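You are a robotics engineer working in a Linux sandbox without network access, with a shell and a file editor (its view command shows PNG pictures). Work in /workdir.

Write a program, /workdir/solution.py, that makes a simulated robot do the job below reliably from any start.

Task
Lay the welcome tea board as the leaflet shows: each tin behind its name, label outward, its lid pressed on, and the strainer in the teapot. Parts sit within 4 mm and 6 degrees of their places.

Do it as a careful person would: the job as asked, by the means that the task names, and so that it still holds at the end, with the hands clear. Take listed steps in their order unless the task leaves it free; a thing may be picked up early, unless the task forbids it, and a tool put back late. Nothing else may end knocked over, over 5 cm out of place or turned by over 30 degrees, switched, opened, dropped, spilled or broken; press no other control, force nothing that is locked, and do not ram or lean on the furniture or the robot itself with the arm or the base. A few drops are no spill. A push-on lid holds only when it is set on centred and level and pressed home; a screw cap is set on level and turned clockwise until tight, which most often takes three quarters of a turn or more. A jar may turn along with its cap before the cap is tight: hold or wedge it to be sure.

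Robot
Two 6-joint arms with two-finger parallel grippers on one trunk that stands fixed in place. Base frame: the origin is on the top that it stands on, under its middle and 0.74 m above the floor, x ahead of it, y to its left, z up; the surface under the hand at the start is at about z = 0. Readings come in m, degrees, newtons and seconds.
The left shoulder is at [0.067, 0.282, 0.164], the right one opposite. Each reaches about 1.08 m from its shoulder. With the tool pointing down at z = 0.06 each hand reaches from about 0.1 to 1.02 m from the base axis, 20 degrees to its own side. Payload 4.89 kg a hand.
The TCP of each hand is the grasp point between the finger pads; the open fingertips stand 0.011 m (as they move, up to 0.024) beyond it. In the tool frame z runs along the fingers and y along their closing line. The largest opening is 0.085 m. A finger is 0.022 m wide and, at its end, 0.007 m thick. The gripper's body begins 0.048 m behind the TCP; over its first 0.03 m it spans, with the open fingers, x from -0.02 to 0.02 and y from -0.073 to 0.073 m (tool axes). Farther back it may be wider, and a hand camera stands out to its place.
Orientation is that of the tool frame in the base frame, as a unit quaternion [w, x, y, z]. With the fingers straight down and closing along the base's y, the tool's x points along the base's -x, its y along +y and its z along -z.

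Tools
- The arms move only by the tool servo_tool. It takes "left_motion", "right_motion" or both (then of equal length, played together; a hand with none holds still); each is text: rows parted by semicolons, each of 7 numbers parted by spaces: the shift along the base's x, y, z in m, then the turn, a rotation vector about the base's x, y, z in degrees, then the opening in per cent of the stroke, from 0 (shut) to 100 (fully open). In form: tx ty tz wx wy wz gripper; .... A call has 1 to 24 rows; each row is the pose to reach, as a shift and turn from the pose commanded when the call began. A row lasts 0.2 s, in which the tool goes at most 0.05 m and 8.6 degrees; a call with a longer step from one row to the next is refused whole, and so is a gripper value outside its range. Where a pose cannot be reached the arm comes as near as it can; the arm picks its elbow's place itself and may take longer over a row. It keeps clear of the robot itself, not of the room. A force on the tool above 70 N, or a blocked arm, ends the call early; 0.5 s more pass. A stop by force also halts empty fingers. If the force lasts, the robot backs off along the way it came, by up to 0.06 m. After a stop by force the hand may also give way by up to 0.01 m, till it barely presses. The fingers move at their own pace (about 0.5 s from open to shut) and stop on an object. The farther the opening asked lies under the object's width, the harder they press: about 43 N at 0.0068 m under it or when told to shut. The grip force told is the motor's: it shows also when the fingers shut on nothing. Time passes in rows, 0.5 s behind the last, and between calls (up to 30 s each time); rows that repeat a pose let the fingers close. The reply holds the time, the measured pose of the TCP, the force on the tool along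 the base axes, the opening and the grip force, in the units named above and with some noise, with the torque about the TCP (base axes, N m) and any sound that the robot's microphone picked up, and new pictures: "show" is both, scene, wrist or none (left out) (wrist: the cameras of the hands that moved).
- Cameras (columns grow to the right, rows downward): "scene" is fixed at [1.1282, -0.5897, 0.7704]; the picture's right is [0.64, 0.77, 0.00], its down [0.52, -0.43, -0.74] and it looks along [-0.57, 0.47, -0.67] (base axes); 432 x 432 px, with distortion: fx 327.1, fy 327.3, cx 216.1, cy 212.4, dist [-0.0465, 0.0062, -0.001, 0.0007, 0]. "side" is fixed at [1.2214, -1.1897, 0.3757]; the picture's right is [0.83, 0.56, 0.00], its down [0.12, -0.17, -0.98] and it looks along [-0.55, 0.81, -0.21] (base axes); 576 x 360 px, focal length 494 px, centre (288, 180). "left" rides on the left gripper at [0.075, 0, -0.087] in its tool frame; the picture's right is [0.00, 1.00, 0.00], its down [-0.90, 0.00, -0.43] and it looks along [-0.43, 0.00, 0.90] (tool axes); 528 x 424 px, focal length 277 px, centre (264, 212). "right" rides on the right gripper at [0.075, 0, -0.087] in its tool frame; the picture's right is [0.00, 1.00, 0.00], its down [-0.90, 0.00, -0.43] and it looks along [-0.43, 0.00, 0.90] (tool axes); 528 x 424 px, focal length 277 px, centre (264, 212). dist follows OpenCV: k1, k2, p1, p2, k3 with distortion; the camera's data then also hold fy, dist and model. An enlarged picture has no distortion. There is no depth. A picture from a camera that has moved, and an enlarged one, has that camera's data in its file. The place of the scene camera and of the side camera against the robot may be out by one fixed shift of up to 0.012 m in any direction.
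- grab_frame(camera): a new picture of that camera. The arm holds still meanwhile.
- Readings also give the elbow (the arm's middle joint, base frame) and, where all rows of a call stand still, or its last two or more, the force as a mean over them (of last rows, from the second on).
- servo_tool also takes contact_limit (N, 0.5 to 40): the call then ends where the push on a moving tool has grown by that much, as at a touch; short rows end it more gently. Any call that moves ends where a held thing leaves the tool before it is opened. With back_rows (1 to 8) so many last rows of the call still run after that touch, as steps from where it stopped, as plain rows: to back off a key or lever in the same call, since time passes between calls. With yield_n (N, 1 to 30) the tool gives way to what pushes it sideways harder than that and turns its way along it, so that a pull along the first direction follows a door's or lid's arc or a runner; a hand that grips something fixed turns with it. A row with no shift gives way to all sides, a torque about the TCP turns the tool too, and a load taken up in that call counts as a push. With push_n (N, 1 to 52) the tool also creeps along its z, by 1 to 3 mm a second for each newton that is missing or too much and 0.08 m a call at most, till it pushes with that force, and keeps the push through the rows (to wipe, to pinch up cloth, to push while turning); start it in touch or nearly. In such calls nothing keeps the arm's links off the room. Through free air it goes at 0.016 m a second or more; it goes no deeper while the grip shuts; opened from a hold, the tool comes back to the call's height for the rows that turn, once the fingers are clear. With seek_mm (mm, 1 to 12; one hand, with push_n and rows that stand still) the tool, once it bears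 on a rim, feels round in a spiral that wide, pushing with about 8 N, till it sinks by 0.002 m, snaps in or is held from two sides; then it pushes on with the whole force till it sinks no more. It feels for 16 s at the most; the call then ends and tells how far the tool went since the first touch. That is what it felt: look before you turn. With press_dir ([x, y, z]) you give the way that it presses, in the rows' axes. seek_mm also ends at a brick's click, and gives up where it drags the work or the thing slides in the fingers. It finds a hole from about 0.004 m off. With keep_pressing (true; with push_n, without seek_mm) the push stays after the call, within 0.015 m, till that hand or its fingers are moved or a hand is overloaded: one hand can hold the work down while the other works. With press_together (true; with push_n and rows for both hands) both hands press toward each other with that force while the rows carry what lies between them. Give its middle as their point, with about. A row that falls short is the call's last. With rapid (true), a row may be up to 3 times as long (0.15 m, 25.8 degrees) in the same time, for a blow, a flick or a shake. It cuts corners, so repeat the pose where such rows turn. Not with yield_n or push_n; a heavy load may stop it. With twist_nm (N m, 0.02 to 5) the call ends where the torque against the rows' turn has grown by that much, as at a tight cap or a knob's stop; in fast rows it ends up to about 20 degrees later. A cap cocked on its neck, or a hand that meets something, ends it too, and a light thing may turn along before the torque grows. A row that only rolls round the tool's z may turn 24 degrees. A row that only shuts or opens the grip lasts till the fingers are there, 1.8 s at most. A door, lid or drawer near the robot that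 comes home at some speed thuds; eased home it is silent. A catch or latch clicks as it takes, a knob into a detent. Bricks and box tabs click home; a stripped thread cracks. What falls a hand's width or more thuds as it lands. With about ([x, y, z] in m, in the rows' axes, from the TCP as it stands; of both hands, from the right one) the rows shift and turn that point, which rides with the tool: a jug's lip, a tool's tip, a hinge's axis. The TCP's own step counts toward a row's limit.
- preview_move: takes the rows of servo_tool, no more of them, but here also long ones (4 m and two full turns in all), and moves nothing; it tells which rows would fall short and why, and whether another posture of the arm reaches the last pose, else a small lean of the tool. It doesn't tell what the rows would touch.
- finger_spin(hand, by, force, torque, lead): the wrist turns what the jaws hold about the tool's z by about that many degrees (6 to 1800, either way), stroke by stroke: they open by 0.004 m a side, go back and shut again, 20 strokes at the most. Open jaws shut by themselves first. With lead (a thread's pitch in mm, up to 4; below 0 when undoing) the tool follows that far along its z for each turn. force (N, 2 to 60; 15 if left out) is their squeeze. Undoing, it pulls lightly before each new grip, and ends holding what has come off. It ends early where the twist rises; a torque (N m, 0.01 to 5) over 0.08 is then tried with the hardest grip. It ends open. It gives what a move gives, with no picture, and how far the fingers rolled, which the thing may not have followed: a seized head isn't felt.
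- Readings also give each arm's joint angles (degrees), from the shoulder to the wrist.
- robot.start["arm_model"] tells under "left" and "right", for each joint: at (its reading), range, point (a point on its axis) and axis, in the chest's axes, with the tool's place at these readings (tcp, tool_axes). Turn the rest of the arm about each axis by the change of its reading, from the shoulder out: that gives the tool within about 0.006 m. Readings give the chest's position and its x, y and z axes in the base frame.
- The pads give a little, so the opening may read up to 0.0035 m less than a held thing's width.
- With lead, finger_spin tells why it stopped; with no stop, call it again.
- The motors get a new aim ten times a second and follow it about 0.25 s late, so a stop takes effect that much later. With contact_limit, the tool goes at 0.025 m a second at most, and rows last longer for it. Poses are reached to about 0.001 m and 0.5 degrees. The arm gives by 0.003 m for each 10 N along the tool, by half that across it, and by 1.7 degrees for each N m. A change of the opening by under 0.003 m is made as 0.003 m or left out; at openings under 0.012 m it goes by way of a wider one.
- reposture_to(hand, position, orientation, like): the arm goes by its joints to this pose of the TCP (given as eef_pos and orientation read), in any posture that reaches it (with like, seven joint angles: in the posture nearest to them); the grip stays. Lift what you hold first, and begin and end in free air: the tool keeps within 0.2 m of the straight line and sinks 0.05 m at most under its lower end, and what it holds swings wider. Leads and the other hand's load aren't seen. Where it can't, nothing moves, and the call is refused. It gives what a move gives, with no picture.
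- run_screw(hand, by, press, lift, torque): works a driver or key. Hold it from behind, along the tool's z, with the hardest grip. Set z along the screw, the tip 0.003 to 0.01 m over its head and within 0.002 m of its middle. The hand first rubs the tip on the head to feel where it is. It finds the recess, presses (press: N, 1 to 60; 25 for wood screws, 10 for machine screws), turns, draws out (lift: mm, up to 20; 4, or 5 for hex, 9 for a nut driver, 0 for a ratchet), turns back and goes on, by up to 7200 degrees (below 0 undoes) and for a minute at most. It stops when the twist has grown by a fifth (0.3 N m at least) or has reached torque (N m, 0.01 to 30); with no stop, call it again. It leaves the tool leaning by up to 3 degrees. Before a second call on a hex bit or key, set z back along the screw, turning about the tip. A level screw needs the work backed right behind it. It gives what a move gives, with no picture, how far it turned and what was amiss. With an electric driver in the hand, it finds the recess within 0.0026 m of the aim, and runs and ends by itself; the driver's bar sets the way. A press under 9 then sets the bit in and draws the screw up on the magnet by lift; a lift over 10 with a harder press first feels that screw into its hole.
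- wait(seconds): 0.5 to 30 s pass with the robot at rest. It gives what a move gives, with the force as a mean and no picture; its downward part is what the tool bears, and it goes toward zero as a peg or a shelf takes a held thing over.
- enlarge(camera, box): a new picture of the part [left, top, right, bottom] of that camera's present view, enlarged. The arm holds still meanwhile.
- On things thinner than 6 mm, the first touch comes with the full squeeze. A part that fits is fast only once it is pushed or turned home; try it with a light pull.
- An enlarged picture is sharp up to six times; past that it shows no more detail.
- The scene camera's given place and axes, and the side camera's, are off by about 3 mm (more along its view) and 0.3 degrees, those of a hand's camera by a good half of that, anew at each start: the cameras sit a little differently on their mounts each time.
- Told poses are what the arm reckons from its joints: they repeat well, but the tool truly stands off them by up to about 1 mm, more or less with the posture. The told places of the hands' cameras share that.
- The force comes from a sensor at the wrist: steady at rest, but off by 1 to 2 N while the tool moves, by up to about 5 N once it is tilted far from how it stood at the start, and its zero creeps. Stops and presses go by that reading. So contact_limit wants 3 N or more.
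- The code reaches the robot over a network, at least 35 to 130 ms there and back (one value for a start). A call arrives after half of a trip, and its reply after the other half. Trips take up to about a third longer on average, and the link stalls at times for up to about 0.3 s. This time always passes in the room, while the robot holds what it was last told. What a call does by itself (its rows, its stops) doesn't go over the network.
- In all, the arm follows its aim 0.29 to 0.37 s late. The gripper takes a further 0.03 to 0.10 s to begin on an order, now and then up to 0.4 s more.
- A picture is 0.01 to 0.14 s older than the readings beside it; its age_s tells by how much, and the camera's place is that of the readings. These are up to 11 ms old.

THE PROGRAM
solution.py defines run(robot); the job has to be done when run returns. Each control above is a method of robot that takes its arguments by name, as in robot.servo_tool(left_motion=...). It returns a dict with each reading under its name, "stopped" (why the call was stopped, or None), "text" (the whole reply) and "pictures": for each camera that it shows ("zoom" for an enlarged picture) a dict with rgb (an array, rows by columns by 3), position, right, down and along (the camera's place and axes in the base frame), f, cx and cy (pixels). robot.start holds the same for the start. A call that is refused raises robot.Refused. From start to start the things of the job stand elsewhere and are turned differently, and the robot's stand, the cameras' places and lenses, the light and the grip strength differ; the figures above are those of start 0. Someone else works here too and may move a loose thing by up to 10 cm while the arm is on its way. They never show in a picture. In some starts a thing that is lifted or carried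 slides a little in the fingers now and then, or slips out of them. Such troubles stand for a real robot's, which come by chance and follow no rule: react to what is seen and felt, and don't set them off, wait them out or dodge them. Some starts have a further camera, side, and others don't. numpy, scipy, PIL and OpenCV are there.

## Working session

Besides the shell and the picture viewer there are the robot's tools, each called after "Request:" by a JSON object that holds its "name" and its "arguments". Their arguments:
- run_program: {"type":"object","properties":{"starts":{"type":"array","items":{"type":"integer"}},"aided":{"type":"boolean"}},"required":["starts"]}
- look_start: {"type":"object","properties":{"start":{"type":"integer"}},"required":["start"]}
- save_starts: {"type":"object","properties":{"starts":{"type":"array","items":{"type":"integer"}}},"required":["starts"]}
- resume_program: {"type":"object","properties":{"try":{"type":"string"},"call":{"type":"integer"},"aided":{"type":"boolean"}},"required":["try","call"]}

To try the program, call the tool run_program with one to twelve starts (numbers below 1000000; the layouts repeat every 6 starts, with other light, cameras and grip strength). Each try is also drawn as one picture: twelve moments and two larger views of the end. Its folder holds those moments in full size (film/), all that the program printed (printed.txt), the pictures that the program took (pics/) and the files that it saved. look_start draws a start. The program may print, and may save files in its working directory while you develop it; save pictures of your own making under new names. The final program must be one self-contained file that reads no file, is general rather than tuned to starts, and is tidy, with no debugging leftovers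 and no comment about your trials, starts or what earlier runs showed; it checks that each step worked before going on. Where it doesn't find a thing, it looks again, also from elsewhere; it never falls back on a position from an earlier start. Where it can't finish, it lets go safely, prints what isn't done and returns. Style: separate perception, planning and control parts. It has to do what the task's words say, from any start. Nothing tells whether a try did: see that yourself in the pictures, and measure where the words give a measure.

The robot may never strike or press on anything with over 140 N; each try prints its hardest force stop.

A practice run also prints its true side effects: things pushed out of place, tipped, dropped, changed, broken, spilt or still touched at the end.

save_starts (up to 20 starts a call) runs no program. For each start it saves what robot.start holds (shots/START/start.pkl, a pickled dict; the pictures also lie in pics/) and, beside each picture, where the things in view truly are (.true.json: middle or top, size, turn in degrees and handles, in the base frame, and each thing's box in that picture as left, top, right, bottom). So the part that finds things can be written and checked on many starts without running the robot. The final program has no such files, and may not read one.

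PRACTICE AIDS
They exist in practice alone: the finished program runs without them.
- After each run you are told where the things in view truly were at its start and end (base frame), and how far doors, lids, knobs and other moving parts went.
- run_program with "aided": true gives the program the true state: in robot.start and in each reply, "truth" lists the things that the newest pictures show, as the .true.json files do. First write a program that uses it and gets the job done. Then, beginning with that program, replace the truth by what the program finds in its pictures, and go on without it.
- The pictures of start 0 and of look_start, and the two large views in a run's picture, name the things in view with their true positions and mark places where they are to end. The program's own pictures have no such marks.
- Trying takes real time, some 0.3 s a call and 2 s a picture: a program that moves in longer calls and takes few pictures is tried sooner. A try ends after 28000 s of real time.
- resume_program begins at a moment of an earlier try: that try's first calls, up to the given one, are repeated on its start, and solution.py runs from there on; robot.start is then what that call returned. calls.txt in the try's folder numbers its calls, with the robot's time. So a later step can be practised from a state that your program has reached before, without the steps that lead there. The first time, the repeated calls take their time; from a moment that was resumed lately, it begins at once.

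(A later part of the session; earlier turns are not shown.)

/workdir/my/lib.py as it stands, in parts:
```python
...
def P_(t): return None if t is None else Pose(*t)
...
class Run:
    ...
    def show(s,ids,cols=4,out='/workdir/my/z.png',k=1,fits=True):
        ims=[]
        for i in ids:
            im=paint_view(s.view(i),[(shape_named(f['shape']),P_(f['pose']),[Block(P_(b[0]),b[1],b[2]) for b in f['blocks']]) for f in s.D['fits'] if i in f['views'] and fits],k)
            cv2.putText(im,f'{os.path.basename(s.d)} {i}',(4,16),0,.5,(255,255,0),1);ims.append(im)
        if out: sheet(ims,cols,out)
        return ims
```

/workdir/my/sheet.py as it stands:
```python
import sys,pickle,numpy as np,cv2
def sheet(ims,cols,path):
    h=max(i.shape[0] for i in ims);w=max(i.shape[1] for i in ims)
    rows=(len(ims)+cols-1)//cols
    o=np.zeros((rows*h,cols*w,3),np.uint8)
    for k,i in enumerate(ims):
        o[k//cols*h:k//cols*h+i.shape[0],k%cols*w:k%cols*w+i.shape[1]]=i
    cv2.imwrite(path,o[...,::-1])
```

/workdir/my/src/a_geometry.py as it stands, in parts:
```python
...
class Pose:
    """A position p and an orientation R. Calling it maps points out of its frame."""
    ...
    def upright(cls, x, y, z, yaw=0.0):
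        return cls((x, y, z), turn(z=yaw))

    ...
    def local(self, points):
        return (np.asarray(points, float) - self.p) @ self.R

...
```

```bash
cd /workdir/my; cut -c1-170 ../runs/012_start18/dbg.txt | grep -v "s0.[0-2]. p" | sed -n '12,400p'
```

```text
11 find_board left
13   fit BOARD (492.3,-79.6,-0.0|-4.7,t0.0) d -0.7 0.4 -0.0 -0.0 0.0 0.2 s0.68 p1.00
13   fit BOARD (498.1,-9.9,-0.0|-4.7,t0.0) d 0.1 0.1 -0.0 0.0 0.0 0.2 s0.30 p0.88
18   fit BOARD (492.4,-80.0,-0.0|-4.7,t0.0) d -0.0 -0.0 -0.0 -0.0 0.0 0.0 s0.68 p1.00
18   fit BOARD (492.4,-80.0,-0.0|-4.7,t0.0) d 0.0 0.0 0.0 0.0 0.0 -0.0 s0.63 p1.00
18   fit BOARD (492.4,-80.0,-0.0|-4.7,t0.0) d 0.0 0.0 -0.0 0.0 0.0 0.0 s0.61 p1.00
18 survey left  
22   fit TRAY (487.9,311.4,-0.0|-0.9,t0.0) d 0.8 0.0 -0.0 -0.0 0.0 0.7 s0.56 p1.00
22   fit TRAY (548.3,310.5,-0.0|-0.9,t0.0) d -0.5 1.4 -0.0 -0.0 -0.0 0.6 s0.42 p1.00
22   fit TRAY (465.2,311.8,-0.0|-0.9,t0.0) d -1.2 0.4 -0.0 -0.0 0.0 0.7 s0.38 p1.00
22   fit TRAY (580.7,309.9,-0.0|-0.9,t0.0) d -0.4 0.9 -0.0 -0.0 -0.0 0.5 s0.36 p1.00
23 find_board right
25   fit BOARD (494.6,-79.3,-0.0|-4.8,t0.0) d -0.9 0.7 -0.0 0.0 0.0 0.1 s0.69 p1.00
25   fit BOARD (500.5,-9.7,-0.0|-4.8,t0.0) d -0.0 0.3 -0.0 0.0 0.0 0.1 s0.31 p0.74
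25   fit BOARD (488.9,-149.1,-0.0|-4.8,t0.0) d 1.1 0.9 -0.0 -0.0 0.0 0.1 s0.30 p0.71
30   fit BOARD (493.8,-80.3,-0.0|-4.8,t0.0) d 0.0 0.0 -0.0 0.0 0.0 -0.0 s0.70 p1.00
30   fit BOARD (493.8,-80.3,-0.0|-4.8,t0.0) d 0.0 -0.0 0.0 0.0 0.0 0.0 s0.65 p1.00
30   fit BOARD (493.8,-80.3,-0.0|-4.8,t0.0) d -0.0 -0.0 0.0 0.0 0.0 0.0 s0.66 p1.00
30 survey right  
34   fit TRAY (496.6,-438.8,-0.0|-6.2,t0.0) d 6.6 -0.4 -0.0 0.0 -0.0 -0.2 s0.53 p1.00
34   fit TRAY (497.9,-439.3,-0.0|-6.5,t0.0) d -5.9 1.5 -0.0 0.0 -0.0 -0.5 s0.52 p1.00
34   fit TRAY (467.7,-435.7,-0.0|-6.2,t0.0) d -0.1 0.3 -0.0 0.0 0.0 -0.2 s0.37 p1.00
34   fit TRAY (505.5,-440.1,-0.0|-6.5,t0.0) d -6.6 0.7 -0.0 0.0 -0.0 -0.5 s0.43 p1.00
34   fit SPOON_HOLDER (610.9,-415.0,6.0|-6.1,t0.0) d -1.3 -5.2 -0.0 0.0 -0.0 0.5 s0.53 p0.97
34   fit BOTTLE (372.8,-503.2,6.0|0.0,t0.0) d -0.6 0.1 -0.0 -0.0 0.0 0.0 s0.67 p1.00
34   fit BOTTLE (389.7,-347.9,6.0|0.0,t0.0) d 0.4 -1.0 -0.0 0.0 0.0 0.0 s0.68 p1.00
34   fit BOTTLE (372.8,-503.2,6.0|-0.0,t0.0) d -8.5 -7.8 -0.0 0.0 0.0 -0.0 s0.67 p1.00
34   fit TIN_green (375.3,390.5,6.0|-1.3,t0.0) d -0.5 -0.2 -0.0 0.0 0.0 -1.3 s0.61 p0.93
34   fit TIN_red (372.8,234.2,6.0|-1.1,t0.0) d -0.9 -0.3 -0.0 0.0 0.0 -1.1 s0.63 p0.93
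34   fit TIN_red (372.7,234.2,6.0|-1.2,t0.0) d 1.2 7.9 -0.0 0.0 0.0 -1.2 s0.63 p0.93
34   fit TIN_blue (374.0,312.3,6.0|-1.7,t0.0) d 0.3 -0.3 -0.0 0.0 0.0 -1.7 s0.59 p0.93
34   fit TIN_LID (606.3,382.5,6.0|0.0,t0.0) d -0.8 0.3 -0.0 0.0 0.0 0.0 s0.67 p1.00
34   fit TIN_LID (605.1,308.6,6.0|0.0,t0.0) d 0.3 -0.4 -0.0 0.0 0.0 0.0 s0.64 p0.88
34   fit TEAPOT (517.7,-440.3,6.0|-6.1,t0.0) d -0.3 -0.1 0.0 -0.0 0.0 -6.1 s0.60 p0.83
34   fit STRAINER (450.3,231.3,6.0|-0.0,t0.0) d -0.1 -2.0 0.0 -0.0 -0.0 -0.0 s0.45 p1.00
34   fit STRAINER (457.6,236.1,6.0|-0.0,t0.0) d -1.6 4.9 -0.0 -0.0 -0.0 -0.0 s0.43 p1.00
34   fit STRAINER (450.3,316.5,6.0|0.0,t0.0) d -0.1 0.3 -0.0 0.0 0.0 0.0 s0.43 p0.97
34   fit STRAINER (413.2,-429.0,6.0|-0.0,t0.0) d -0.7 0.2 -0.0 -0.0 0.0 -0.0 s0.75 p1.00
34   fit STRAINER (413.2,-429.0,6.0|0.0,t0.0) d -0.7 8.6 -0.0 -0.0 0.0 0.0 s0.75 p1.00
34   fit CUP (455.2,232.1,6.0|0.0,t0.0) d 0.4 0.3 0.0 -0.0 0.0 0.0 s0.77 p1.00
34   fit CUP (456.3,313.1,6.0|0.0,t0.0) d -0.7 -0.6 0.0 0.0 -0.0 0.0 s0.76 p1.00
34   fit CUP (517.6,-444.4,6.0|0.0,t0.0) d 2.5 5.9 -0.0 -0.0 -0.0 0.0 s0.40 p0.70
34   fit JAR (457.5,392.1,6.0|0.0,t0.0) d 0.8 -0.3 0.0 0.0 0.0 0.0 s0.76 p0.95
34   fit JAR_LID (535.8,348.0,6.0|-0.0,t0.0) d 0.8 0.1 0.0 0.0 0.0 -0.0 s0.62 p0.95
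34   fit TEAPOT_LID (599.2,-523.6,6.0|-0.0,t0.0) d 0.3 -0.7 -0.0 0.0 0.0 -0.0 s0.56 p0.93
34 lay bottle
34 pick_up right bottle
36   fit BOTTLE (389.7,-348.0,6.0|-6.2,t0.0) d 0.0 -0.1 0.0 -0.0 0.0 -0.0 s0.68 p1.00
37    feel {'contact_limit': 6} z 147.6 F [ 0.4 -0.7  0.8] gap 47.1
39   fit BOTTLE (389.5,-347.9,6.0|-6.2,t0.0) d -0.3 0.1 0.0 -0.0 0.0 -0.0 s0.68 p1.00
39   fit BOTTLE (389.4,-347.8,5.8|-6.2,t0.3) d -0.6 -0.4 0.2 -0.2 0.3 0.0 s0.71 p1.00
40    feel {'contact_limit': 20} z 162.6 F [ 0.  -1.3 -1.6] gap 27.4
40 set_down right bottle
42   fit BOTTLE (409.1,-148.5,52.2|-5.2,t0.6) d 0.1 -0.9 -0.4 -0.1 -0.1 -0.0 s0.62 p1.00
42   fit BOARD (494.3,-80.7,-0.0|-4.8,t0.0) d 0.5 -0.4 -0.0 0.0 0.0 0.0 s0.66 p1.00
44   * stopped in row 16 (right hand): the force on the tool changed by as mu | 
44    feel {'contact_limit': 5} z 152.0 F [ 0.7 -0.9 -0.7] gap 27.4
46 inspect right bottle
47   fit BOARD (493.8,-80.7,-0.0|-4.8,t0.0) d -0.5 0.0 -0.0 -0.0 0.0 0.0 s0.66 p1.00
47   fit BOTTLE (407.3,-148.6,9.9|-4.8,t0.0) d -0.5 0.0 -0.1 0.0 0.0 0.0 s0.72 p1.00
47 lay bottle
47 pick_up right bottle
49   fit BOTTLE (373.1,-503.3,6.0|-6.2,t0.0) d 0.2 -0.1 0.0 -0.0 0.0 -0.0 s0.62 p1.00
50    feel {'contact_limit': 6} z 147.8 F [ 0.5 -1.2  1. ] gap 47.1
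52   fit BOTTLE (373.0,-503.1,6.0|-6.2,t0.0) d -0.0 0.2 0.0 -0.0 0.0 -0.0 s0.63 p1.00
52   fit BOTTLE (373.0,-503.3,7.5|-6.2,t0.5) d 1.3 -0.3 -1.5 -0.0 -0.5 -0.0 s0.63 p1.00
53    feel {'contact_limit': 20} z 162.4 F [ 0.  -1.  -0.6] gap 27.4
53 set_down right bottle
55   fit BOTTLE (400.4,-229.0,52.0|-4.8,t0.2) d -0.1 -0.3 0.0 -0.1 0.0 0.0 s0.66 p1.00
55   fit BOARD (494.3,-80.5,-0.0|-4.8,t0.0) d 0.5 0.1 -0.0 -0.0 0.0 0.0 s0.62 p1.00
57   * stopped in row 15 (right hand): the force on the tool changed by as mu | 
57    feel {'contact_limit': 5} z 152.2 F [-0.2 -1.1 -0.6] gap 27.4
59 inspect right bottle
60   fit BOARD (494.1,-80.7,-0.0|-4.8,t0.0) d -0.2 -0.1 -0.0 -0.0 0.0 0.0 s0.64 p1.00
60   fit BOTTLE (402.0,-228.7,10.1|-4.8,t0.0) d 0.6 -0.2 0.1 0.0 0.0 -0.0 s0.71 p1.00
60 lay sencha tin
61 pick_up left sencha tin
63   fit TIN_green (376.4,390.6,6.0|-0.4,t0.0) d 1.1 0.1 -0.0 -0.0 -0.0 1.0 s0.59 p0.70
66    feel {'contact_limit': 6} z 58.5 F [-0.4 -0.5  0.4] gap 60.4
68   fit TIN_green (375.9,390.3,6.0|0.1,t0.0) d -0.5 -0.3 -0.0 -0.0 -0.0 0.4 s0.61 p0.50
68   fit TIN_green (375.9,390.0,5.9|0.1,t0.2) d -0.1 0.0 0.1 -0.0 -0.2 -0.0 s0.63 p0.50
69    feel {'contact_limit': 20} z 73.1 F [-0.5  0.  -1.1] gap 47.9
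69 set_down left sencha tin
72   fit TIN_green (415.7,-56.2,51.5|-5.0,t1.1) d -0.8 -0.3 0.2 0.4 -0.6 0.1 s0.58 p0.56
72   fit BOARD (492.9,-80.4,-0.0|-4.7,t0.0) d -1.2 0.3 -0.0 -0.0 0.0 0.1 s0.66 p1.00
76   * stopped in row 14 (left hand): the force on the tool changed by as muc | 
76    feel {'contact_limit': 5} z 63.5 F [-0.6 -0.2  1.4] gap 47.9
78 inspect left sencha tin
79   fit BOARD (492.8,-80.2,-0.0|-4.7,t0.0) d -0.1 0.2 -0.0 -0.0 0.0 -0.0 s0.66 p1.00
79   fit TIN_green (414.4,-53.1,10.3|-5.6,t0.0) d -0.3 0.5 0.3 -0.0 0.0 -0.8 s0.70 p0.60
79 lay breakfast tin
79 pick_up left breakfast tin
82   fit TIN_red (373.2,235.0,6.0|-1.3,t0.0) d 0.5 0.8 0.0 0.0 -0.0 -0.0 s0.63 p0.80
85    feel {'contact_limit': 6} z 56.4 F [0.2 0.4 0. ] gap 60.0
87   fit TIN_red (372.7,235.5,6.0|-3.0,t0.0) d -0.5 0.5 0.0 0.0 0.0 -1.7 s0.54 p0.47
87   fit TIN_red (372.2,235.4,6.4|-1.8,t0.6) d 0.4 0.0 -0.4 -0.5 -0.3 -1.2 s0.62 p0.50
88    feel {'contact_limit': 20} z 71.3 F [-0.5  0.1 -0.6] gap 47.9
88 set_down left breakfast tin
90   fit TIN_red (420.4,17.4,47.7|-3.1,t1.9) d -0.5 -0.3 4.7 -0.3 -1.7 -1.8 s0.52 p0.62
90   fit BOARD (492.8,-80.0,-0.0|-4.7,t0.0) d 0.1 0.1 0.0 0.0 0.0 0.0 s0.65 p1.00
94   * stopped in row 8 (left hand): the force on the tool changed by as much | 
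94    feel {'contact_limit': 5} z 75.6 F [ 0.  -0.1  1.1] gap 47.9
96 inspect left breakfast tin
97   fit BOARD (492.8,-79.7,-0.0|-4.7,t0.0) d -0.1 0.3 0.0 0.0 -0.0 0.0 s0.64 p1.00
97 lay jasmine tin
97 pick_up left jasmine tin
99   fit TIN_blue (374.7,313.0,6.0|-1.1,t0.0) d 0.7 0.6 0.0 0.0 0.0 0.6 s0.65 p0.80
101    feel {'contact_limit': 6} z 57.2 F [0.  0.5 0.1] gap 60.0
103   fit TIN_blue (374.1,313.0,6.0|-2.3,t0.0) d -0.6 0.0 0.0 0.0 0.0 -1.2 s0.53 p0.31
103 RAISE the jasmine tin is not between the fingers
103 TROUBLE in pick_up the jasmine tin is not between the fingers
103 TROUBLE in lay the jasmine tin is not between the fingers
105 lay tin lid
105 pick_up left tin lid
107 RAISE the tin lid is not where it was
107 TROUBLE in pick_up the tin lid is not where it was
107 TROUBLE in lay the tin lid is not where it was
109 lay tin lid
109 pick_up left tin lid
111 RAISE the tin lid is not where it was
111 TROUBLE in pick_up the tin lid is not where it was
111 TROUBLE in lay the tin lid is not where it was
113 lay tin lid
113 pick_up left tin lid
115 RAISE the tin lid is not where it was
115 TROUBLE in pick_up the tin lid is not where it was
115 TROUBLE in lay the tin lid is not where it was
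117 lay teapot
118 pick_up right teapot
120   fit TEAPOT (517.8,-440.3,6.0|-5.7,t0.0) d 0.1 -0.1 0.0 0.0 0.0 0.4 s0.59 p0.79
122    feel {'contact_limit': 6} z 100.7 F [ 0.4 -1.4  1.8] gap 68.4
124   fit TEAPOT (518.3,-440.4,6.0|-5.9,t0.0) d 0.6 -0.0 0.0 0.0 -0.0 -0.2 s0.55 p0.72
124   fit TEAPOT (518.1,-440.1,6.9|-5.6,t0.5) d 0.5 0.3 -0.9 0.0 -0.5 -0.2 s0.57 p0.72
125    feel {'contact_limit': 20} z 115.5 F [ 0.6 -1.7 -2. ] gap 54.0
125 set_down right teapot
127   fit TEAPOT (543.4,-194.7,52.9|-5.0,t0.4) d 0.8 0.2 -0.6 -0.1 -0.4 0.1 s0.56 p0.67
127   fit BOARD (494.2,-80.5,-0.0|-4.9,t0.0) d 1.4 -0.8 0.0 0.0 -0.0 -0.1 s0.63 p1.00
131   * stopped in row 15 (right hand): the force on the tool changed by as mu | 
131    feel {'contact_limit': 5} z 105.1 F [ 0.9 -1.3 -0.3] gap 54.0
133 inspect right teapot
134   fit BOARD (494.0,-80.4,-0.0|-4.8,t0.0) d -0.1 0.1 0.0 0.0 -0.0 0.0 s0.65 p1.00
134   fit TEAPOT (545.1,-195.7,10.7|-4.9,t0.0) d 0.5 -0.6 0.7 0.0 -0.0 -0.0 s0.60 p0.50
134 lay strainer
134 pick_up right strainer
137   fit STRAINER (413.1,-429.3,6.0|-0.0,t0.0) d -0.1 -0.3 -0.0 0.0 -0.0 -0.0 s0.69 p1.00
138    feel {'contact_limit': 6} z 62.7 F [ 0.  -0.7  2. ] gap 72.6
140   fit STRAINER (413.2,-429.6,6.0|-0.0,t0.0) d 0.1 -0.3 -0.0 -0.0 0.0 -0.0 s0.65 p1.00
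140   fit STRAINER (413.5,-429.8,5.7|-0.0,t0.2) d -0.2 0.0 0.3 0.1 -0.1 -0.0 s0.66 p1.00
141    feel {'contact_limit': 20} z 77.8 F [ 0.1 -0.8  0.5] gap 58.1
141 set_down right strainer
143   fit STRAINER (545.0,-196.0,122.6|0.0,t0.1) d -0.2 0.2 0.4 0.1 0.0 -0.0 s0.69 p1.00
143   fit BOARD (493.9,-80.2,-0.0|-4.8,t0.0) d -0.1 0.3 -0.0 0.0 0.0 0.0 s0.66 p1.00
143   fit TEAPOT (544.9,-195.3,10.7|-4.9,t0.0) d -0.1 0.1 0.0 -0.0 0.0 -0.1 s0.59 p0.75
147   * stopped in row 15 (right hand): the force on the tool changed by as mu | 
147    feel {'contact_limit': 5} z 106.7 F [ 0.8 -1.4  1.9] gap 58.1
149 inspect right strainer
150   fit BOARD (494.3,-80.0,-0.0|-4.8,t0.0) d 0.3 0.2 0.0 0.0 -0.0 0.0 s0.65 p1.00
150   fit TEAPOT (545.2,-195.1,10.7|-5.0,t0.0) d -0.1 -0.1 0.0 -0.0 -0.0 -0.1 s0.67 p0.86
150   fit STRAINER (544.7,-195.5,49.6|-0.1,t0.0) d -0.5 -0.4 -2.1 0.0 0.0 -0.0 s0.71 p1.00
150 lay cup
151 pick_up left cup
153   fit CUP (455.8,232.9,6.0|0.0,t0.0) d 0.7 0.9 -0.0 0.0 -0.0 0.0 s0.69 p1.00
155    feel {'contact_limit': 6} z 60.3 F [0.  0.  0.4] gap 66.9
157   fit CUP (455.0,234.2,6.0|-0.0,t0.0) d -0.8 1.3 -0.0 0.0 -0.0 -0.0 s0.63 p1.00
157   fit CUP (455.5,234.6,5.6|-0.0,t0.4) d -0.3 -0.0 0.4 0.0 -0.4 0.0 s0.64 p1.00
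158    feel {'contact_limit': 20} z 75.2 F [-0.2  0.3 -1.5] gap 53.6
158 set_down left cup
160   fit CUP (573.5,-62.6,51.9|0.0,t0.8) d 0.3 -0.2 0.2 0.0 0.8 -0.0 s0.59 p1.00
160   fit BOARD (492.6,-79.9,-0.0|-4.8,t0.0) d -1.7 0.0 0.0 0.0 0.0 0.0 s0.62 p1.00
162   * stopped in row 15 (left hand): the force on the tool changed by as muc | 
162    feel {'contact_limit': 5} z 65.0 F [-0.6  0.4  0.6] gap 53.6
164 inspect left cup
165   fit BOARD (492.8,-79.7,-0.0|-4.8,t0.0) d 0.2 0.2 0.0 0.0 0.0 0.0 s0.57 p1.00
165   fit CUP (574.0,-60.2,9.1|0.0,t0.0) d 1.3 1.1 -0.9 -0.0 -0.0 0.0 s0.66 p1.00
165 lay cup
165 pick_up left cup
168   fit CUP (457.1,314.0,6.0|0.0,t0.0) d 0.8 0.9 -0.0 0.0 -0.0 0.0 s0.70 p1.00
170    feel {'contact_limit': 6} z 60.9 F [-0.4  0.5  0.5] gap 67.6
172   fit CUP (456.3,314.5,6.0|-0.0,t0.0) d -0.8 0.5 -0.0 0.0 -0.0 -0.0 s0.60 p1.00
172   fit CUP (456.9,315.4,5.5|0.0,t0.9) d -0.3 -0.1 0.5 -0.1 -0.9 0.0 s0.66 p1.00
173    feel {'contact_limit': 20} z 75.9 F [-0.2  0.4 -0.6] gap 54.3
173 set_down left cup
175   fit CUP (578.4,5.1,51.3|0.0,t0.7) d -0.1 0.0 0.3 0.2 0.7 -0.0 s0.63 p1.00
175   fit BOARD (492.8,-79.8,-0.0|-4.7,t0.0) d -0.0 -0.1 0.0 0.0 0.0 0.1 s0.65 p1.00
178   * stopped in row 14 (left hand): the force on the tool changed by as muc | 
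178    feel {'contact_limit': 5} z 65.5 F [-0.2  0.2  1. ] gap 54.3
180 inspect left cup
181   fit BOARD (492.9,-79.9,-0.0|-4.7,t0.0) d 0.1 -0.1 0.0 0.0 0.0 -0.0 s0.60 p1.00
181   fit CUP (578.1,6.7,8.9|0.0,t0.0) d -0.1 1.3 -1.1 -0.0 -0.0 -0.0 s0.69 p1.00
181 lay sugar jar
181 pick_up left sugar jar
184   fit JAR (458.3,392.7,6.0|0.0,t0.0) d 0.7 0.6 0.0 -0.0 -0.0 -0.0 s0.64 p0.85
186    feel {'contact_limit': 6} z 53.9 F [-0.8  0.5  0.9] gap 62.3
188   fit JAR (458.2,393.6,6.0|-0.0,t0.0) d -0.0 0.9 0.0 0.0 -0.0 -0.0 s0.40 p0.93
188   fit JAR (457.6,392.8,6.6|-0.0,t0.4) d 0.6 0.1 -0.8 0.0 0.4 -0.0 s0.42 p0.93
189    feel {'contact_limit': 20} z 68.8 F [-0.9  0.4 -0.4] gap 48.6
189 set_down left sugar jar
191   fit JAR (583.0,73.2,51.9|0.0,t0.4) d 0.8 0.4 -0.6 -0.1 0.4 0.0 s0.55 p1.00
191   fit BOARD (493.0,-80.0,-0.0|-4.6,t0.0) d 0.2 -0.1 0.0 0.0 0.0 0.1 s0.58 p1.00
195   * stopped in row 15 (left hand): the force on the tool changed by as muc | 
195    feel {'contact_limit': 5} z 58.2 F [-1.2  0.7  0.9] gap 48.6
197 inspect left sugar jar
198   fit BOARD (492.8,-80.1,-0.0|-4.7,t0.0) d -0.2 -0.1 -0.0 -0.0 0.0 -0.0 s0.56 p1.00
198   fit JAR (583.8,73.6,9.9|0.0,t0.0) d 0.2 0.6 -0.1 -0.0 0.0 -0.0 s0.62 p0.95
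198 lay jar lid
198 pick_up left jar lid
200   fit JAR_LID (536.5,348.1,6.0|-0.0,t0.0) d 0.7 0.1 0.0 0.0 0.0 0.0 s0.69 p0.70
203    feel {'contact_limit': 6} z 45.3 F [-0.4  0.7  0.2] gap 33.4
205   fit JAR_LID (535.9,349.0,6.0|-0.0,t0.0) d -0.6 0.9 0.0 -0.0 0.0 -0.0 s0.57 p0.45
205   fit JAR_LID (535.8,348.9,6.2|-0.0,t0.2) d 0.1 0.0 -0.2 -0.0 0.2 0.0 s0.58 p0.45
206    feel {'contact_limit': 20} z 60.1 F [-0.1  0.7 -0.5] gap 17.9
206 set_down left jar lid
208   fit JAR_LID (583.9,73.1,85.9|-0.0,t0.5) d -0.9 -0.2 0.3 0.1 0.4 0.0 s0.62 p0.91
208   fit BOARD (492.9,-80.1,-0.0|-4.8,t0.0) d 0.1 -0.0 0.0 0.0 0.0 -0.1 s0.64 p1.00
208   fit JAR (584.3,73.8,9.9|-0.0,t0.0) d 0.2 0.3 0.0 -0.0 0.0 -0.0 s0.62 p0.56
211   * stopped in row 12 (left hand): the force on the tool changed by as muc | 
211    feel {'contact_limit': 5} z 88.6 F [0.  0.  0.8] gap 17.9
213 inspect left jar lid
214   fit BOARD (493.0,-80.1,-0.0|-4.7,t0.0) d 0.1 0.0 0.0 0.0 0.0 0.0 s0.64 p1.00
214 RAISE the sugar jar is not where it was
214 TROUBLE in inspect the sugar jar is not where it was
214 TROUBLE in lay the sugar jar is not where it was
216 lay teapot lid
217 pick_up right teapot lid
219   fit TEAPOT_LID (599.2,-523.5,6.0|-0.0,t0.0) d 0.0 0.1 0.0 0.0 -0.0 0.0 s0.66 p1.00
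220    feel {'contact_limit': 6} z 45.8 F [ 1.1 -1.   2.4] gap 33.4
222   fit TEAPOT_LID (600.0,-524.1,6.0|-0.0,t0.0) d 0.8 -0.7 0.0 -0.0 -0.0 -0.0 s0.57 p0.83
222   fit TEAPOT_LID (599.9,-524.3,6.3|-0.0,t0.1) d 0.1 0.0 -0.3 0.1 0.0 -0.0 s0.58 p0.83
223    feel {'contact_limit': 20} z 60.2 F [ 0.4 -0.6 -0.6] gap 17.5
223 set_down right teapot lid
225   fit TEAPOT_LID (544.4,-195.3,130.3|0.0,t0.1) d -0.2 -0.2 0.4 0.0 -0.0 0.0 s0.61 p0.83
225   fit BOARD (493.9,-80.6,-0.0|-4.8,t0.0) d 1.0 -0.5 0.0 0.0 0.0 -0.1 s0.70 p1.00
225   fit STRAINER (544.2,-196.0,49.6|-0.1,t0.0) d -0.1 0.2 0.0 0.0 -0.0 -0.0 s0.63 p1.00
229   * stopped in row 12 (right hand): the force on the tool changed by as mu | 
229    feel {'contact_limit': 5} z 133.6 F [-0.7 -1.5  2. ] gap 17.5
231 inspect right teapot lid
232   fit BOARD (494.0,-80.1,-0.0|-4.8,t0.0) d 0.1 0.5 0.0 0.0 0.0 -0.0 s0.69 p1.00
232   fit STRAINER (544.4,-196.0,49.6|-0.1,t0.0) d 0.1 -0.5 0.0 0.0 -0.0 -0.0 s0.46 p0.00
232 RAISE the strainer is not where it was
232 TROUBLE in inspect the strainer is not where it was
232 TROUBLE in lay the strainer is not where it was
234 lay spoon
234 pick_up right spoon
236   fit SPOON_HOLDER (610.6,-415.2,6.0|-6.1,t0.0) d -0.4 -0.2 -0.0 -0.0 0.0 -0.0 s0.65 p0.94
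239    feel {'contact_limit': 6} z 94.2 F [ 0.4 -0.9  1.6] gap 22.4
241   fit SPOON (614.0,-384.2,8.0|-7.1,t0.0) d -0.0 -0.8 0.0 0.0 0.0 -1.0 s0.48 p1.00
241   fit SPOON (611.8,-374.3,11.4|-7.1,t5.0) d -2.8 1.4 -3.2 -1.2 -4.8 -0.1 s0.53 p1.00
242    feel {'contact_limit': 20} z 128.3 F [ 0.2 -1.9 -0.3] gap 4.6
242 set_down right spoon
245   fit SPOON (516.0,40.6,84.1|-5.7,t1.8) d 0.8 -0.9 0.5 -1.1 0.9 0.7 s0.66 p1.00
245   fit BOARD (493.8,-80.5,-0.0|-4.8,t0.0) d -0.3 -0.4 0.0 0.0 0.0 -0.0 s0.61 p1.00
249   * stopped in row 6 (right hand): the force on the tool changed by as muc | 
249    feel {'contact_limit': 5} z 138.6 F [ 0.3 -1.4  0.4] gap 4.6
251 inspect right spoon
252   fit BOARD (493.8,-80.6,-0.0|-4.9,t0.0) d 0.0 -0.2 -0.0 -0.0 0.0 -0.0 s0.63 p1.00
252   fit SPOON (513.8,43.3,24.0|-4.4,t0.0) d -2.6 0.4 0.0 -0.0 0.0 0.5 s0.43 p1.00
252 lay spoon
252 pick_up right spoon
254   fit SPOON_HOLDER (610.7,-414.6,6.0|-6.1,t0.0) d 0.1 0.7 -0.0 -0.0 -0.0 -0.0 s0.69 p0.64
257    feel {'contact_limit': 6} z 94.2 F [ 0.2 -1.2  0.1] gap 22.8
259   fit SPOON (607.3,-446.7,8.0|-6.6,t0.0) d 0.0 -0.3 0.0 0.0 0.0 -0.4 s0.48 p1.00
259   fit SPOON (608.3,-437.5,11.6|-7.2,t4.9) d -2.4 -0.2 -3.3 -0.2 -4.9 0.6 s0.49 p1.00
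260    feel {'contact_limit': 20} z 129.0 F [-0.8 -1.3 -0.3] gap 4.9
260 set_down right spoon
263   fit SPOON (514.8,-35.3,85.8|-2.6,t4.9) d 2.0 -0.5 2.4 2.0 4.4 -2.2 s0.41 p1.00
263   fit BOARD (493.8,-80.6,-0.0|-4.8,t0.0) d 0.0 0.0 0.0 0.0 0.0 0.0 s0.57 p0.91
267   * stopped in row 10 (right hand): the force on the tool changed by as mu | 
267    feel {'contact_limit': 5} z 130.2 F [ 4.  -2.3  1.2] gap 4.9
269 inspect right spoon
270   fit BOARD (493.9,-80.2,-0.0|-4.9,t0.0) d 0.2 0.4 0.0 0.0 0.0 -0.0 s0.59 p0.93
270   fit SPOON (507.5,-25.8,24.0|-2.6,t0.0) d -3.1 0.6 0.0 -0.0 -0.0 2.2 s0.55 p1.00
270 finish
270 push_leaflet  
274    feel {'contact_limit': 6} z 130.4 F [ 0.6 -1.6  0.5] gap 0.0
275    feel {'contact_limit': 15} z 130.0 F [ 0.2 -0.1  0.7] gap 0.0
278   fit LEAFLET (288.3,-78.1,0.0|4.8,t0.0) d -2.0 -0.4 0.0 0.0 -0.0 0.2 s0.76 p1.00
278   fit LEAFLET (278.9,34.6,0.0|4.8,t0.0) d -1.1 1.2 0.0 -0.0 -0.0 0.3 s0.41 p1.00
278   fit LEAFLET (211.1,-73.1,-0.0|4.7,t0.0) d 0.4 1.0 -0.0 0.0 -0.0 0.1 s0.42 p1.00
278   fit LEAFLET (221.8,-200.7,-0.0|5.0,t0.0) d 0.8 -0.7 -0.0 -0.0 -0.0 -0.4 s0.41 p1.00
280 END cpu 25
```

View /workdir/runs/012_start18/film.png

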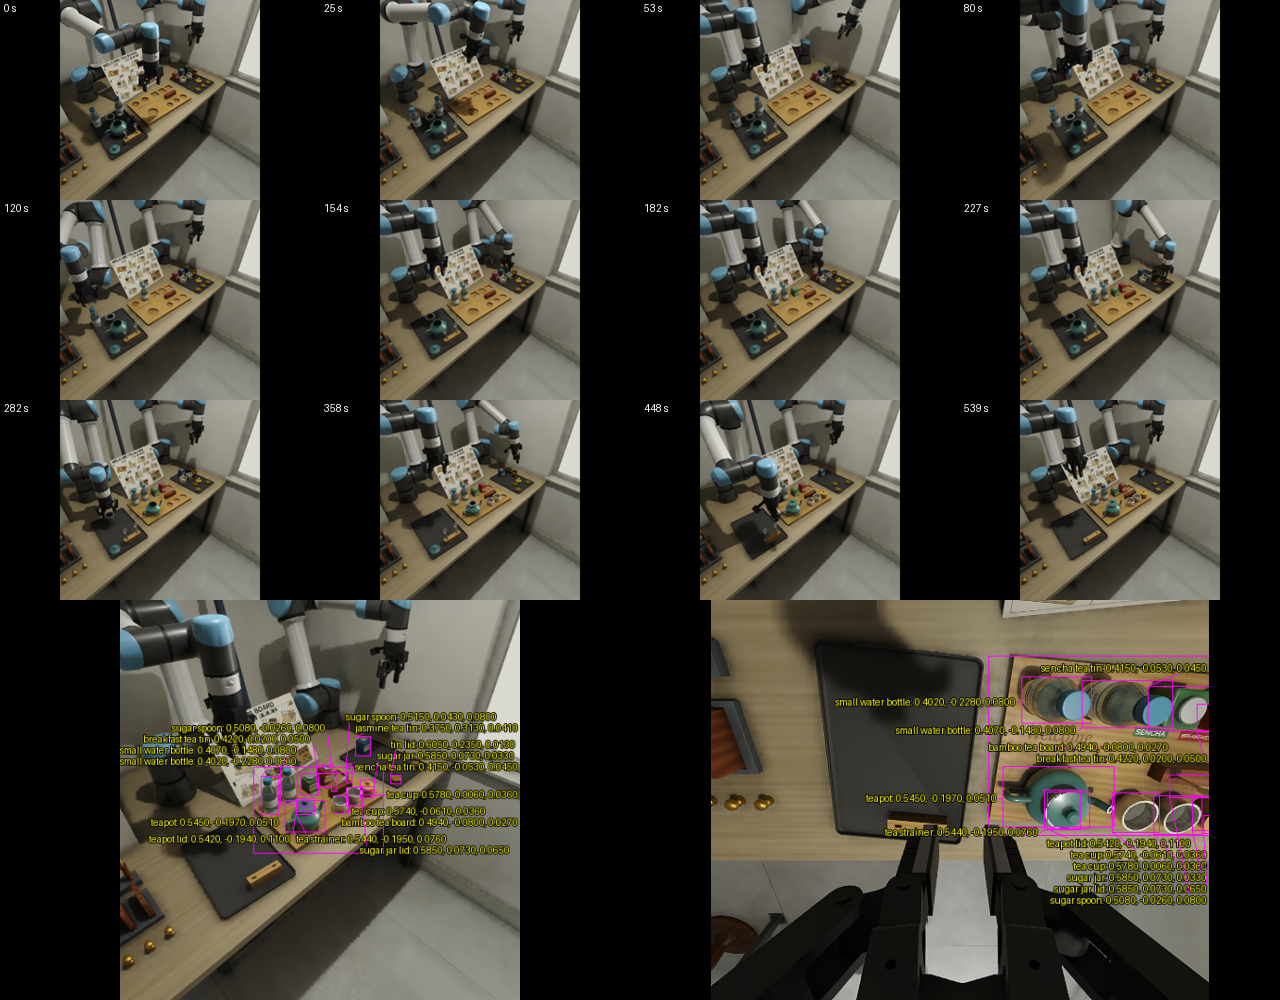

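```bash
cd /workdir/my; python3 -c "
from lib import *
r=Run('012')
r.show([87,90,97,103,107,111,188,232,241,245,259,263],4)
"; grep -E "^(107|111|97|214) " ../runs/012_start18/dbg.txt; sed -n '/^44 /p;/^249 /p' ../runs/012_start18/calls.txt | cut -c1-600
```

```text
97   fit BOARD (492.8,-79.7,-0.0|-4.7,t0.0) d -0.1 0.3 0.0 0.0 -0.0 0.0 s0.64 p1.00
97   fit TIN_red (421.6,22.3,13.1|-5.8,t0.0) d 1.2 5.7 3.1 -0.0 -0.0 -1.1 s0.25 p0.80
97 lay jasmine tin
97 pick_up left jasmine tin
107   fit TIN_LID (614.8,302.7,6.0|0.0,t0.0) d 9.6 -5.9 -0.0 0.0 0.0 0.0 s0.08 p0.00
107 RAISE the tin lid is not where it was
107 TROUBLE in pick_up the tin lid is not where it was
107 TROUBLE in lay the tin lid is not where it was
111   fit TIN_LID (614.6,296.5,6.0|0.0,t0.0) d 9.5 -12.0 0.0 -0.0 -0.0 -0.0 s0.07 p0.00
111 RAISE the tin lid is not where it was
111 TROUBLE in pick_up the tin lid is not where it was
111 TROUBLE in lay the tin lid is not where it was
214   fit BOARD (493.0,-80.1,-0.0|-4.7,t0.0) d 0.1 0.0 0.0 0.0 0.0 0.0 s0.64 p1.00
214   fit JAR (584.3,73.8,9.9|-0.0,t0.0) d 0.0 0.0 0.0 0.0 0.0 0.0 s0.00 p0.00
214 RAISE the sugar jar is not where it was
214 TROUBLE in inspect the sugar jar is not where it was
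214 TROUBLE in lay the sugar jar is not where it was
44 112.5 s servo_tool
249 471.1 s servo_tool
```

View /workdir/my/z.png

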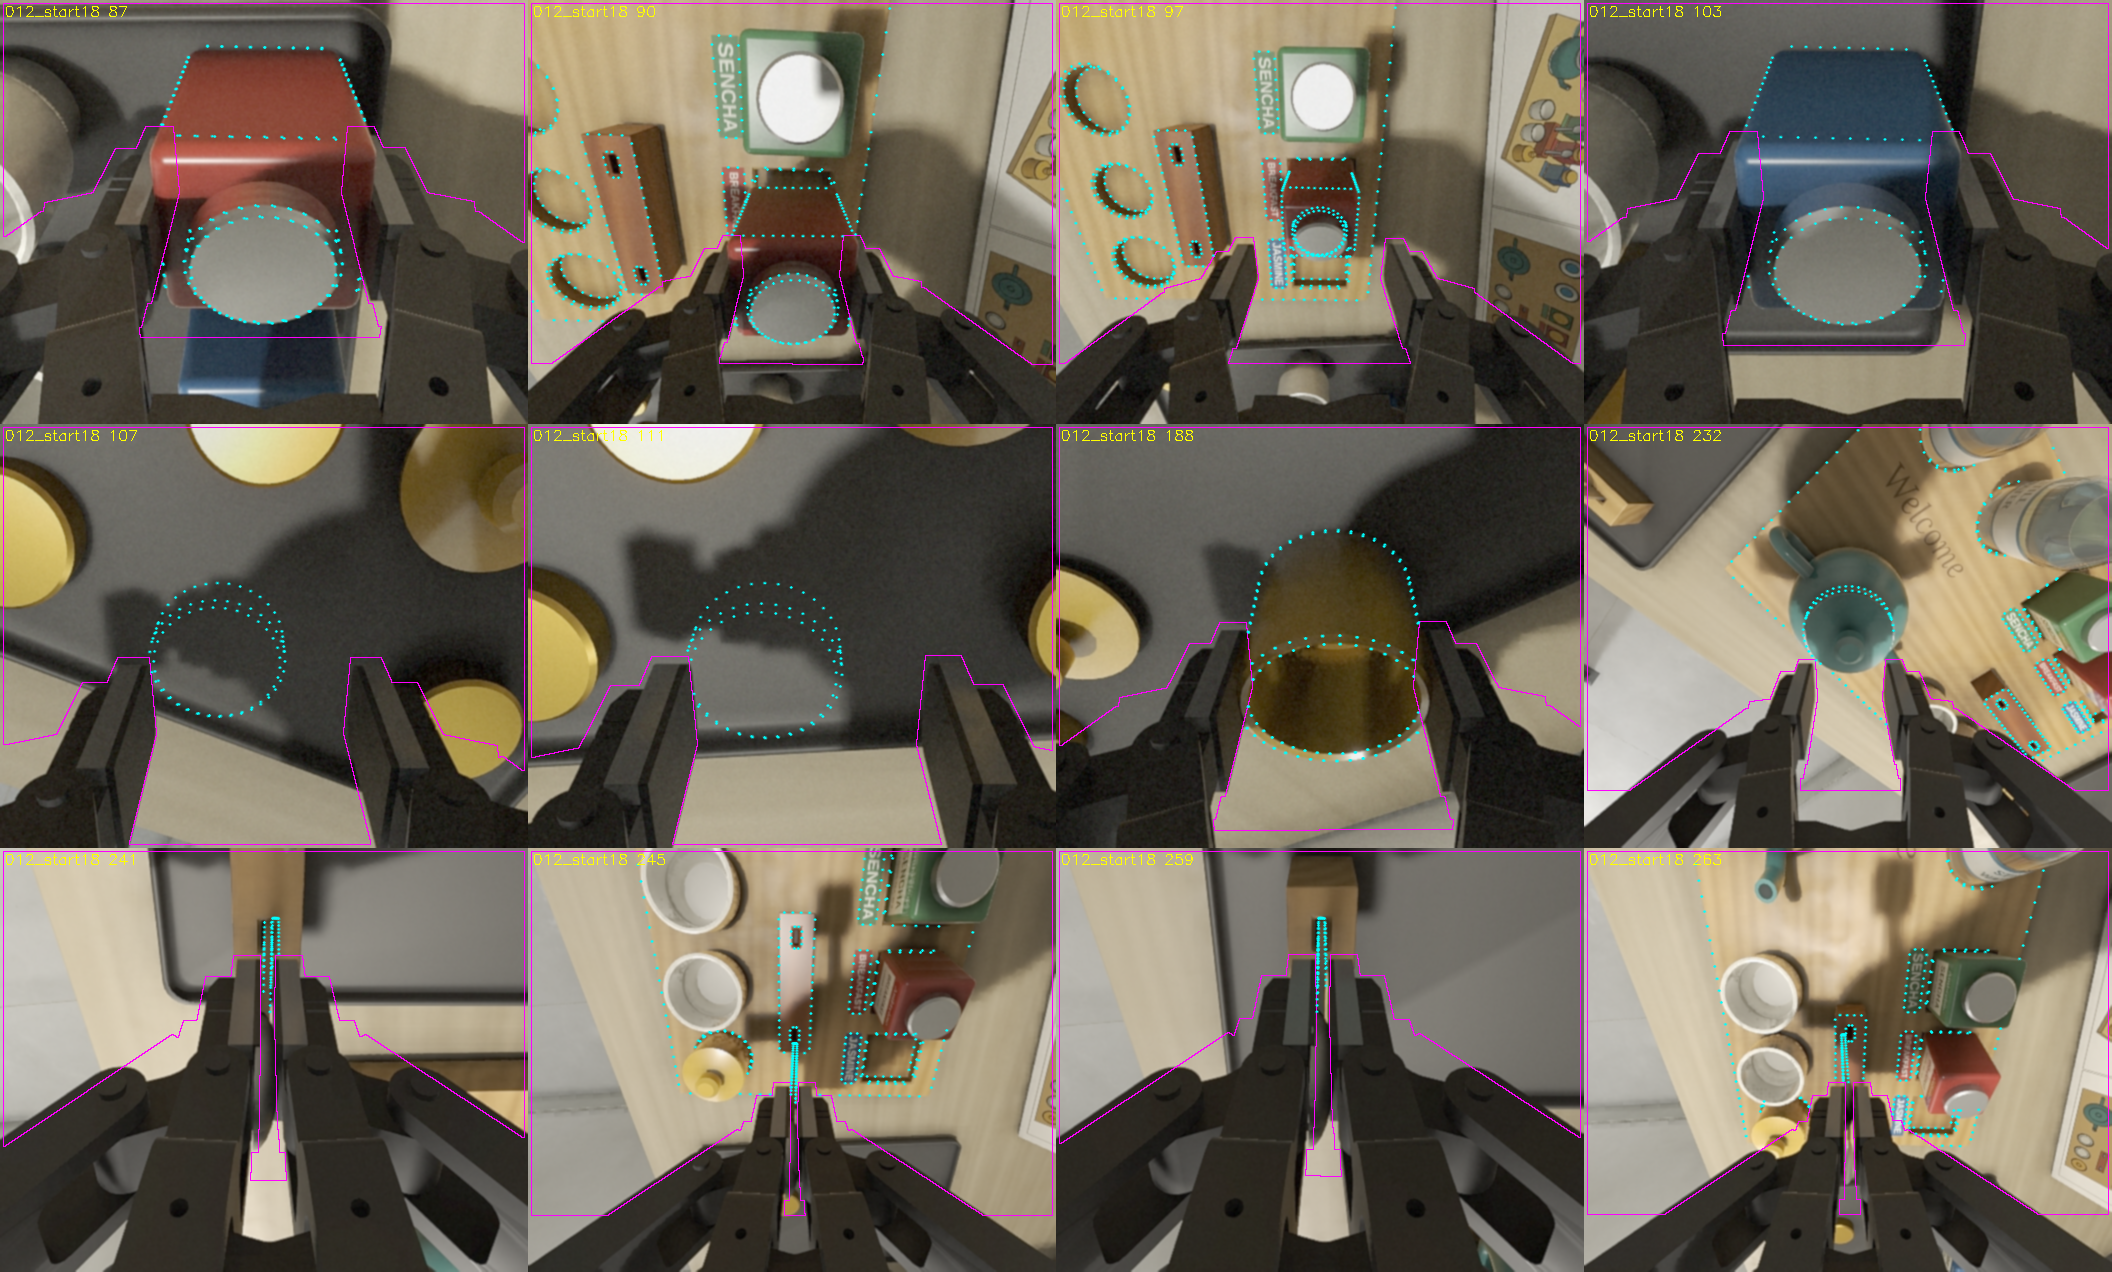

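```bash
cd /workdir/my; cat > tr.py <<'EOF'
from lib import *
def tpose(t):
    return Pose.upright(t['centre'][0]*1e3,t['centre'][1]*1e3,(t['centre'][2]-t['size'][2]/2)*1e3,t['yaw']-90)
if __name__=='__main__':
    r=Run(sys.argv[1]);last=None
    for c,T in r.D['truth']:
        if c in r.V and int(sys.argv[3])<=c<=int(sys.argv[4]):
            tool=P_(r.V[c]['tool'])
            T=T['things'] if isinstance(T,dict) else T
            if isinstance(T,dict): T=list(T.values())
            for t in T:
                if sys.argv[2] in t['name']: print(c,t['name'],t['centre'],t['yaw'],t['tilt'],'in tool',tool.local(np.array(t['centre'])*1e3).round(1))
EOF
python3 -c "
from lib import *
r=Run('012');print(len(r.D['truth']),str(r.D['truth'][20])[:700])"; python3 tr.py 012 breakfast 80 100; python3 tr.py 012 sencha 60 80;python3 tr.py 012 'tin lid' 0 130; python3 tr.py 012 spoon 230 280
```

```text
280 (21, [{'name': 'bamboo tea board', 'centre': [0.494, -0.08, 0.027], 'size': [0.4, 0.25, 0.054], 'yaw': 85.0, 'tilt': 0, 'foot_top_z': [0.0, 0.054]}, {'name': 'small water bottle', 'centre': [0.373, -0.503, 0.076], 'size': [0.05, 0.05, 0.14], 'yaw': 84.0, 'tilt': 0, 'foot_top_z': [0.006, 0.146]}, {'name': 'small water bottle', 'centre': [0.389, -0.348, 0.076], 'size': [0.05, 0.05, 0.14], 'yaw': 84.0, 'tilt': 0, 'foot_top_z': [0.006, 0.146]}, {'name': 'sencha tea tin', 'centre': [0.377, 0.391, 0.041], 'size': [0.048, 0.048, 0.069], 'yaw': 89.0, 'tilt': 0, 'foot_top_z': [0.006, 0.075]}, {'name': 'breakfast tea tin', 'centre': [0.374, 0.235, 0.041], 'size': [0.048, 0.048, 0.069], 'yaw': 89.0, 't
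82 breakfast tea tin [0.374, 0.235, 0.041] 89.0 0 in tool [-0.8 -2.2 79.5]
87 breakfast tea tin [0.373, 0.235, 0.041] 89.0 1 in tool [-0.3  0.4 15.6]
90 breakfast tea tin [0.421, 0.015, 0.083] 87.0 0 in tool [-0.4 -0.2 19.9]
97 breakfast tea tin [0.422, 0.02, 0.05] 85.0 15 in tool [-7.5 -0.3 89.4]
99 breakfast tea tin [0.422, 0.02, 0.05] 85.0 15 in tool [290.5 -58.   69.8]
60 sencha tea tin [0.377, 0.391, 0.041] 89.0 0 in tool [ 77.5 614.6 157.9]
63 sencha tea tin [0.377, 0.391, 0.041] 89.0 0 in tool [-7.4  1.6 80.8]
68 sencha tea tin [0.376, 0.391, 0.041] 90.0 0 in tool [-1.1  0.  17.7]
72 sencha tea tin [0.417, -0.055, 0.086] 85.0 0 in tool [-2.1  0.5 18.3]
79 sencha tea tin [0.415, -0.053, 0.045] 85.0 0 in tool [-9.2 -1.2 82.2]
2 tin lid [0.605, 0.235, 0.013] 179.0 0 in tool [-408.4  315.6  168.7]
10 tin lid [0.605, 0.235, 0.013] 179.0 0 in tool [-406.3  315.6  172.8]
13 tin lid [0.605, 0.235, 0.013] 179.0 0 in tool [-143.8  293.3  374.4]
15 tin lid [0.605, 0.235, 0.013] 179.0 0 in tool [-283.3 -111.9  158.5]
18 tin lid [0.605, 0.235, 0.013] 179.0 0 in tool [340.2 112.9 255.9]
20 tin lid [0.605, 0.235, 0.013] 179.0 0 in tool [-155.1  -15.2  372.8]
22 tin lid [0.605, 0.235, 0.013] 179.0 0 in tool [-121.3   26.3  282.2]
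25 tin lid [0.605, 0.235, 0.013] 179.0 0 in tool [-143.9  295.1  373.5]
27 tin lid [0.605, 0.235, 0.013] 179.0 0 in tool [-282.4 -110.9  158.3]
30 tin lid [0.605, 0.235, 0.013] 179.0 0 in tool [337.6 111.6 257. ]
32 tin lid [0.605, 0.235, 0.013] 179.0 0 in tool [-153.2  642.7  377.8]
34 tin lid [0.605, 0.235, 0.013] 179.0 0 in tool [-128.8  556.   275.9]
36 tin lid [0.605, 0.235, 0.013] 179.0 0 in tool [-152.6  602.3  180.7]
39 tin lid [0.605, 0.235, 0.013] 179.0 0 in tool [-152.9  602.6  134.4]
42 tin lid [0.605, 0.235, 0.013] 179.0 0 in tool [-161.   399.1  182.9]
47 tin lid [0.605, 0.235, 0.013] 179.0 0 in tool [-165.7  398.9  182.7]
49 tin lid [0.605, 0.235, 0.013] 179.0 0 in tool [-152.3  758.5  181.7]
52 tin lid [0.605, 0.235, 0.013] 179.0 0 in tool [-152.3  758.2  136.9]
55 tin lid [0.605, 0.235, 0.013] 179.0 0 in tool [-165.8  479.   180.6]
60 tin lid [0.605, 0.235, 0.013] 179.0 0 in tool [-162.5  478.3  187.8]
63 tin lid [0.605, 0.235, 0.013] 179.0 0 in tool [-160.6  232.8   93.3]
68 tin lid [0.605, 0.235, 0.013] 179.0 0 in tool [-158.   229.8   29.6]
72 tin lid [0.605, 0.235, 0.013] 179.0 0 in tool [294.9 160.7 122.7]
79 tin lid [0.605, 0.235, 0.013] 179.0 0 in tool [287.8 162.7 153. ]
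82 tin lid [0.605, 0.235, 0.013] 179.0 0 in tool [  -7.6 -233.3  106.2]
87 tin lid [0.605, 0.235, 0.013] 179.0 0 in tool [  -4.9 -231.7   42.9]
90 tin lid [0.605, 0.235, 0.013] 179.0 0 in tool [-229.5 -172.4   90.5]
97 tin lid [0.605, 0.235, 0.013] 179.0 0 in tool [-237.1 -165.8  119.9]
99 tin lid [0.605, 0.235, 0.013] 179.0 0 in tool [  69.6 -233.5  108. ]
103 tin lid [0.605, 0.235, 0.013] 179.0 0 in tool [  74.8 -231.3   44.2]
107 tin lid [0.605, 0.235, 0.013] 179.0 0 in tool [ 30.7 -67.   53.7]
111 tin lid [0.605, 0.235, 0.013] 179.0 0 in tool [ -5.9 -73.2  54. ]
115 tin lid [0.605, 0.235, 0.013] 179.0 0 in tool [ -1.6 -73.9  53.2]
120 tin lid [0.605, 0.235, 0.013] 179.0 0 in tool [-680.7  -14.5  117.1]
124 tin lid [0.605, 0.235, 0.013] 179.0 0 in tool [-681.1  -19.5   90.1]
127 tin lid [0.605, 0.235, 0.013] 179.0 0 in tool [-433.5  -24.9  135.8]
232 sugar spoon [0.604, -0.446, 0.064] 84.0 2 in tool [ 133.1 -220.5  110.9]
232 sugar spoon [0.611, -0.382, 0.064] 84.0 2 in tool [  83.2 -179.9  110.9]
236 sugar spoon [0.604, -0.446, 0.064] 84.0 2 in tool [ 64.    3.6 104.5]
236 sugar spoon [0.611, -0.382, 0.064] 84.0 2 in tool [ -0.4   3.5 104.6]
241 sugar spoon [0.604, -0.446, 0.064] 84.0 2 in tool [63.3  3.5 30.2]
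241 sugar spoon [0.613, -0.383, 0.064] 84.0 1 in tool [-0.3  1.2 30.3]
245 sugar spoon [0.604, -0.446, 0.064] 84.0 2 in tool [ 482.2 -120.4  108.2]
245 sugar spoon [0.516, 0.044, 0.141] 86.0 2 in tool [-0.3  1.3 29.8]
252 sugar spoon [0.604, -0.446, 0.064] 84.0 2 in tool [ 487.2 -114.6  143. ]
252 sugar spoon [0.515, 0.043, 0.08] 82.0 0 in tool [  4.1   3.1 133.2]
254 sugar spoon [0.604, -0.446, 0.064] 84.0 2 in tool [ -0.1   3.7 104.9]
254 sugar spoon [0.515, 0.043, 0.08] 82.0 0 in tool [-478.   140.5   90.1]
259 sugar spoon [0.606, -0.446, 0.064] 84.0 1 in tool [-0.5  1.1 30.3]
259 sugar spoon [0.515, 0.043, 0.08] 82.0 0 in tool [-477.7  141.4   16.5]
263 sugar spoon [0.513, -0.027, 0.11] 86.0 2 in tool [ 0.2 -1.6 64.3]
263 sugar spoon [0.515, 0.043, 0.08] 82.0 0 in tool [-69.5   1.2  94.8]
270 sugar spoon [0.508, -0.026, 0.08] 85.0 0 in tool [ 11.4  -4.8 124.4]
270 sugar spoon [0.515, 0.043, 0.08] 82.0 0 in tool [-57.7  -4.5 130.1]
278 sugar spoon [0.508, -0.026, 0.08] 85.0 0 in tool [-290.3 -108.   181.3]
278 sugar spoon [0.515, 0.043, 0.08] 82.0 0 in tool [-295.8  -39.   177.3]
```

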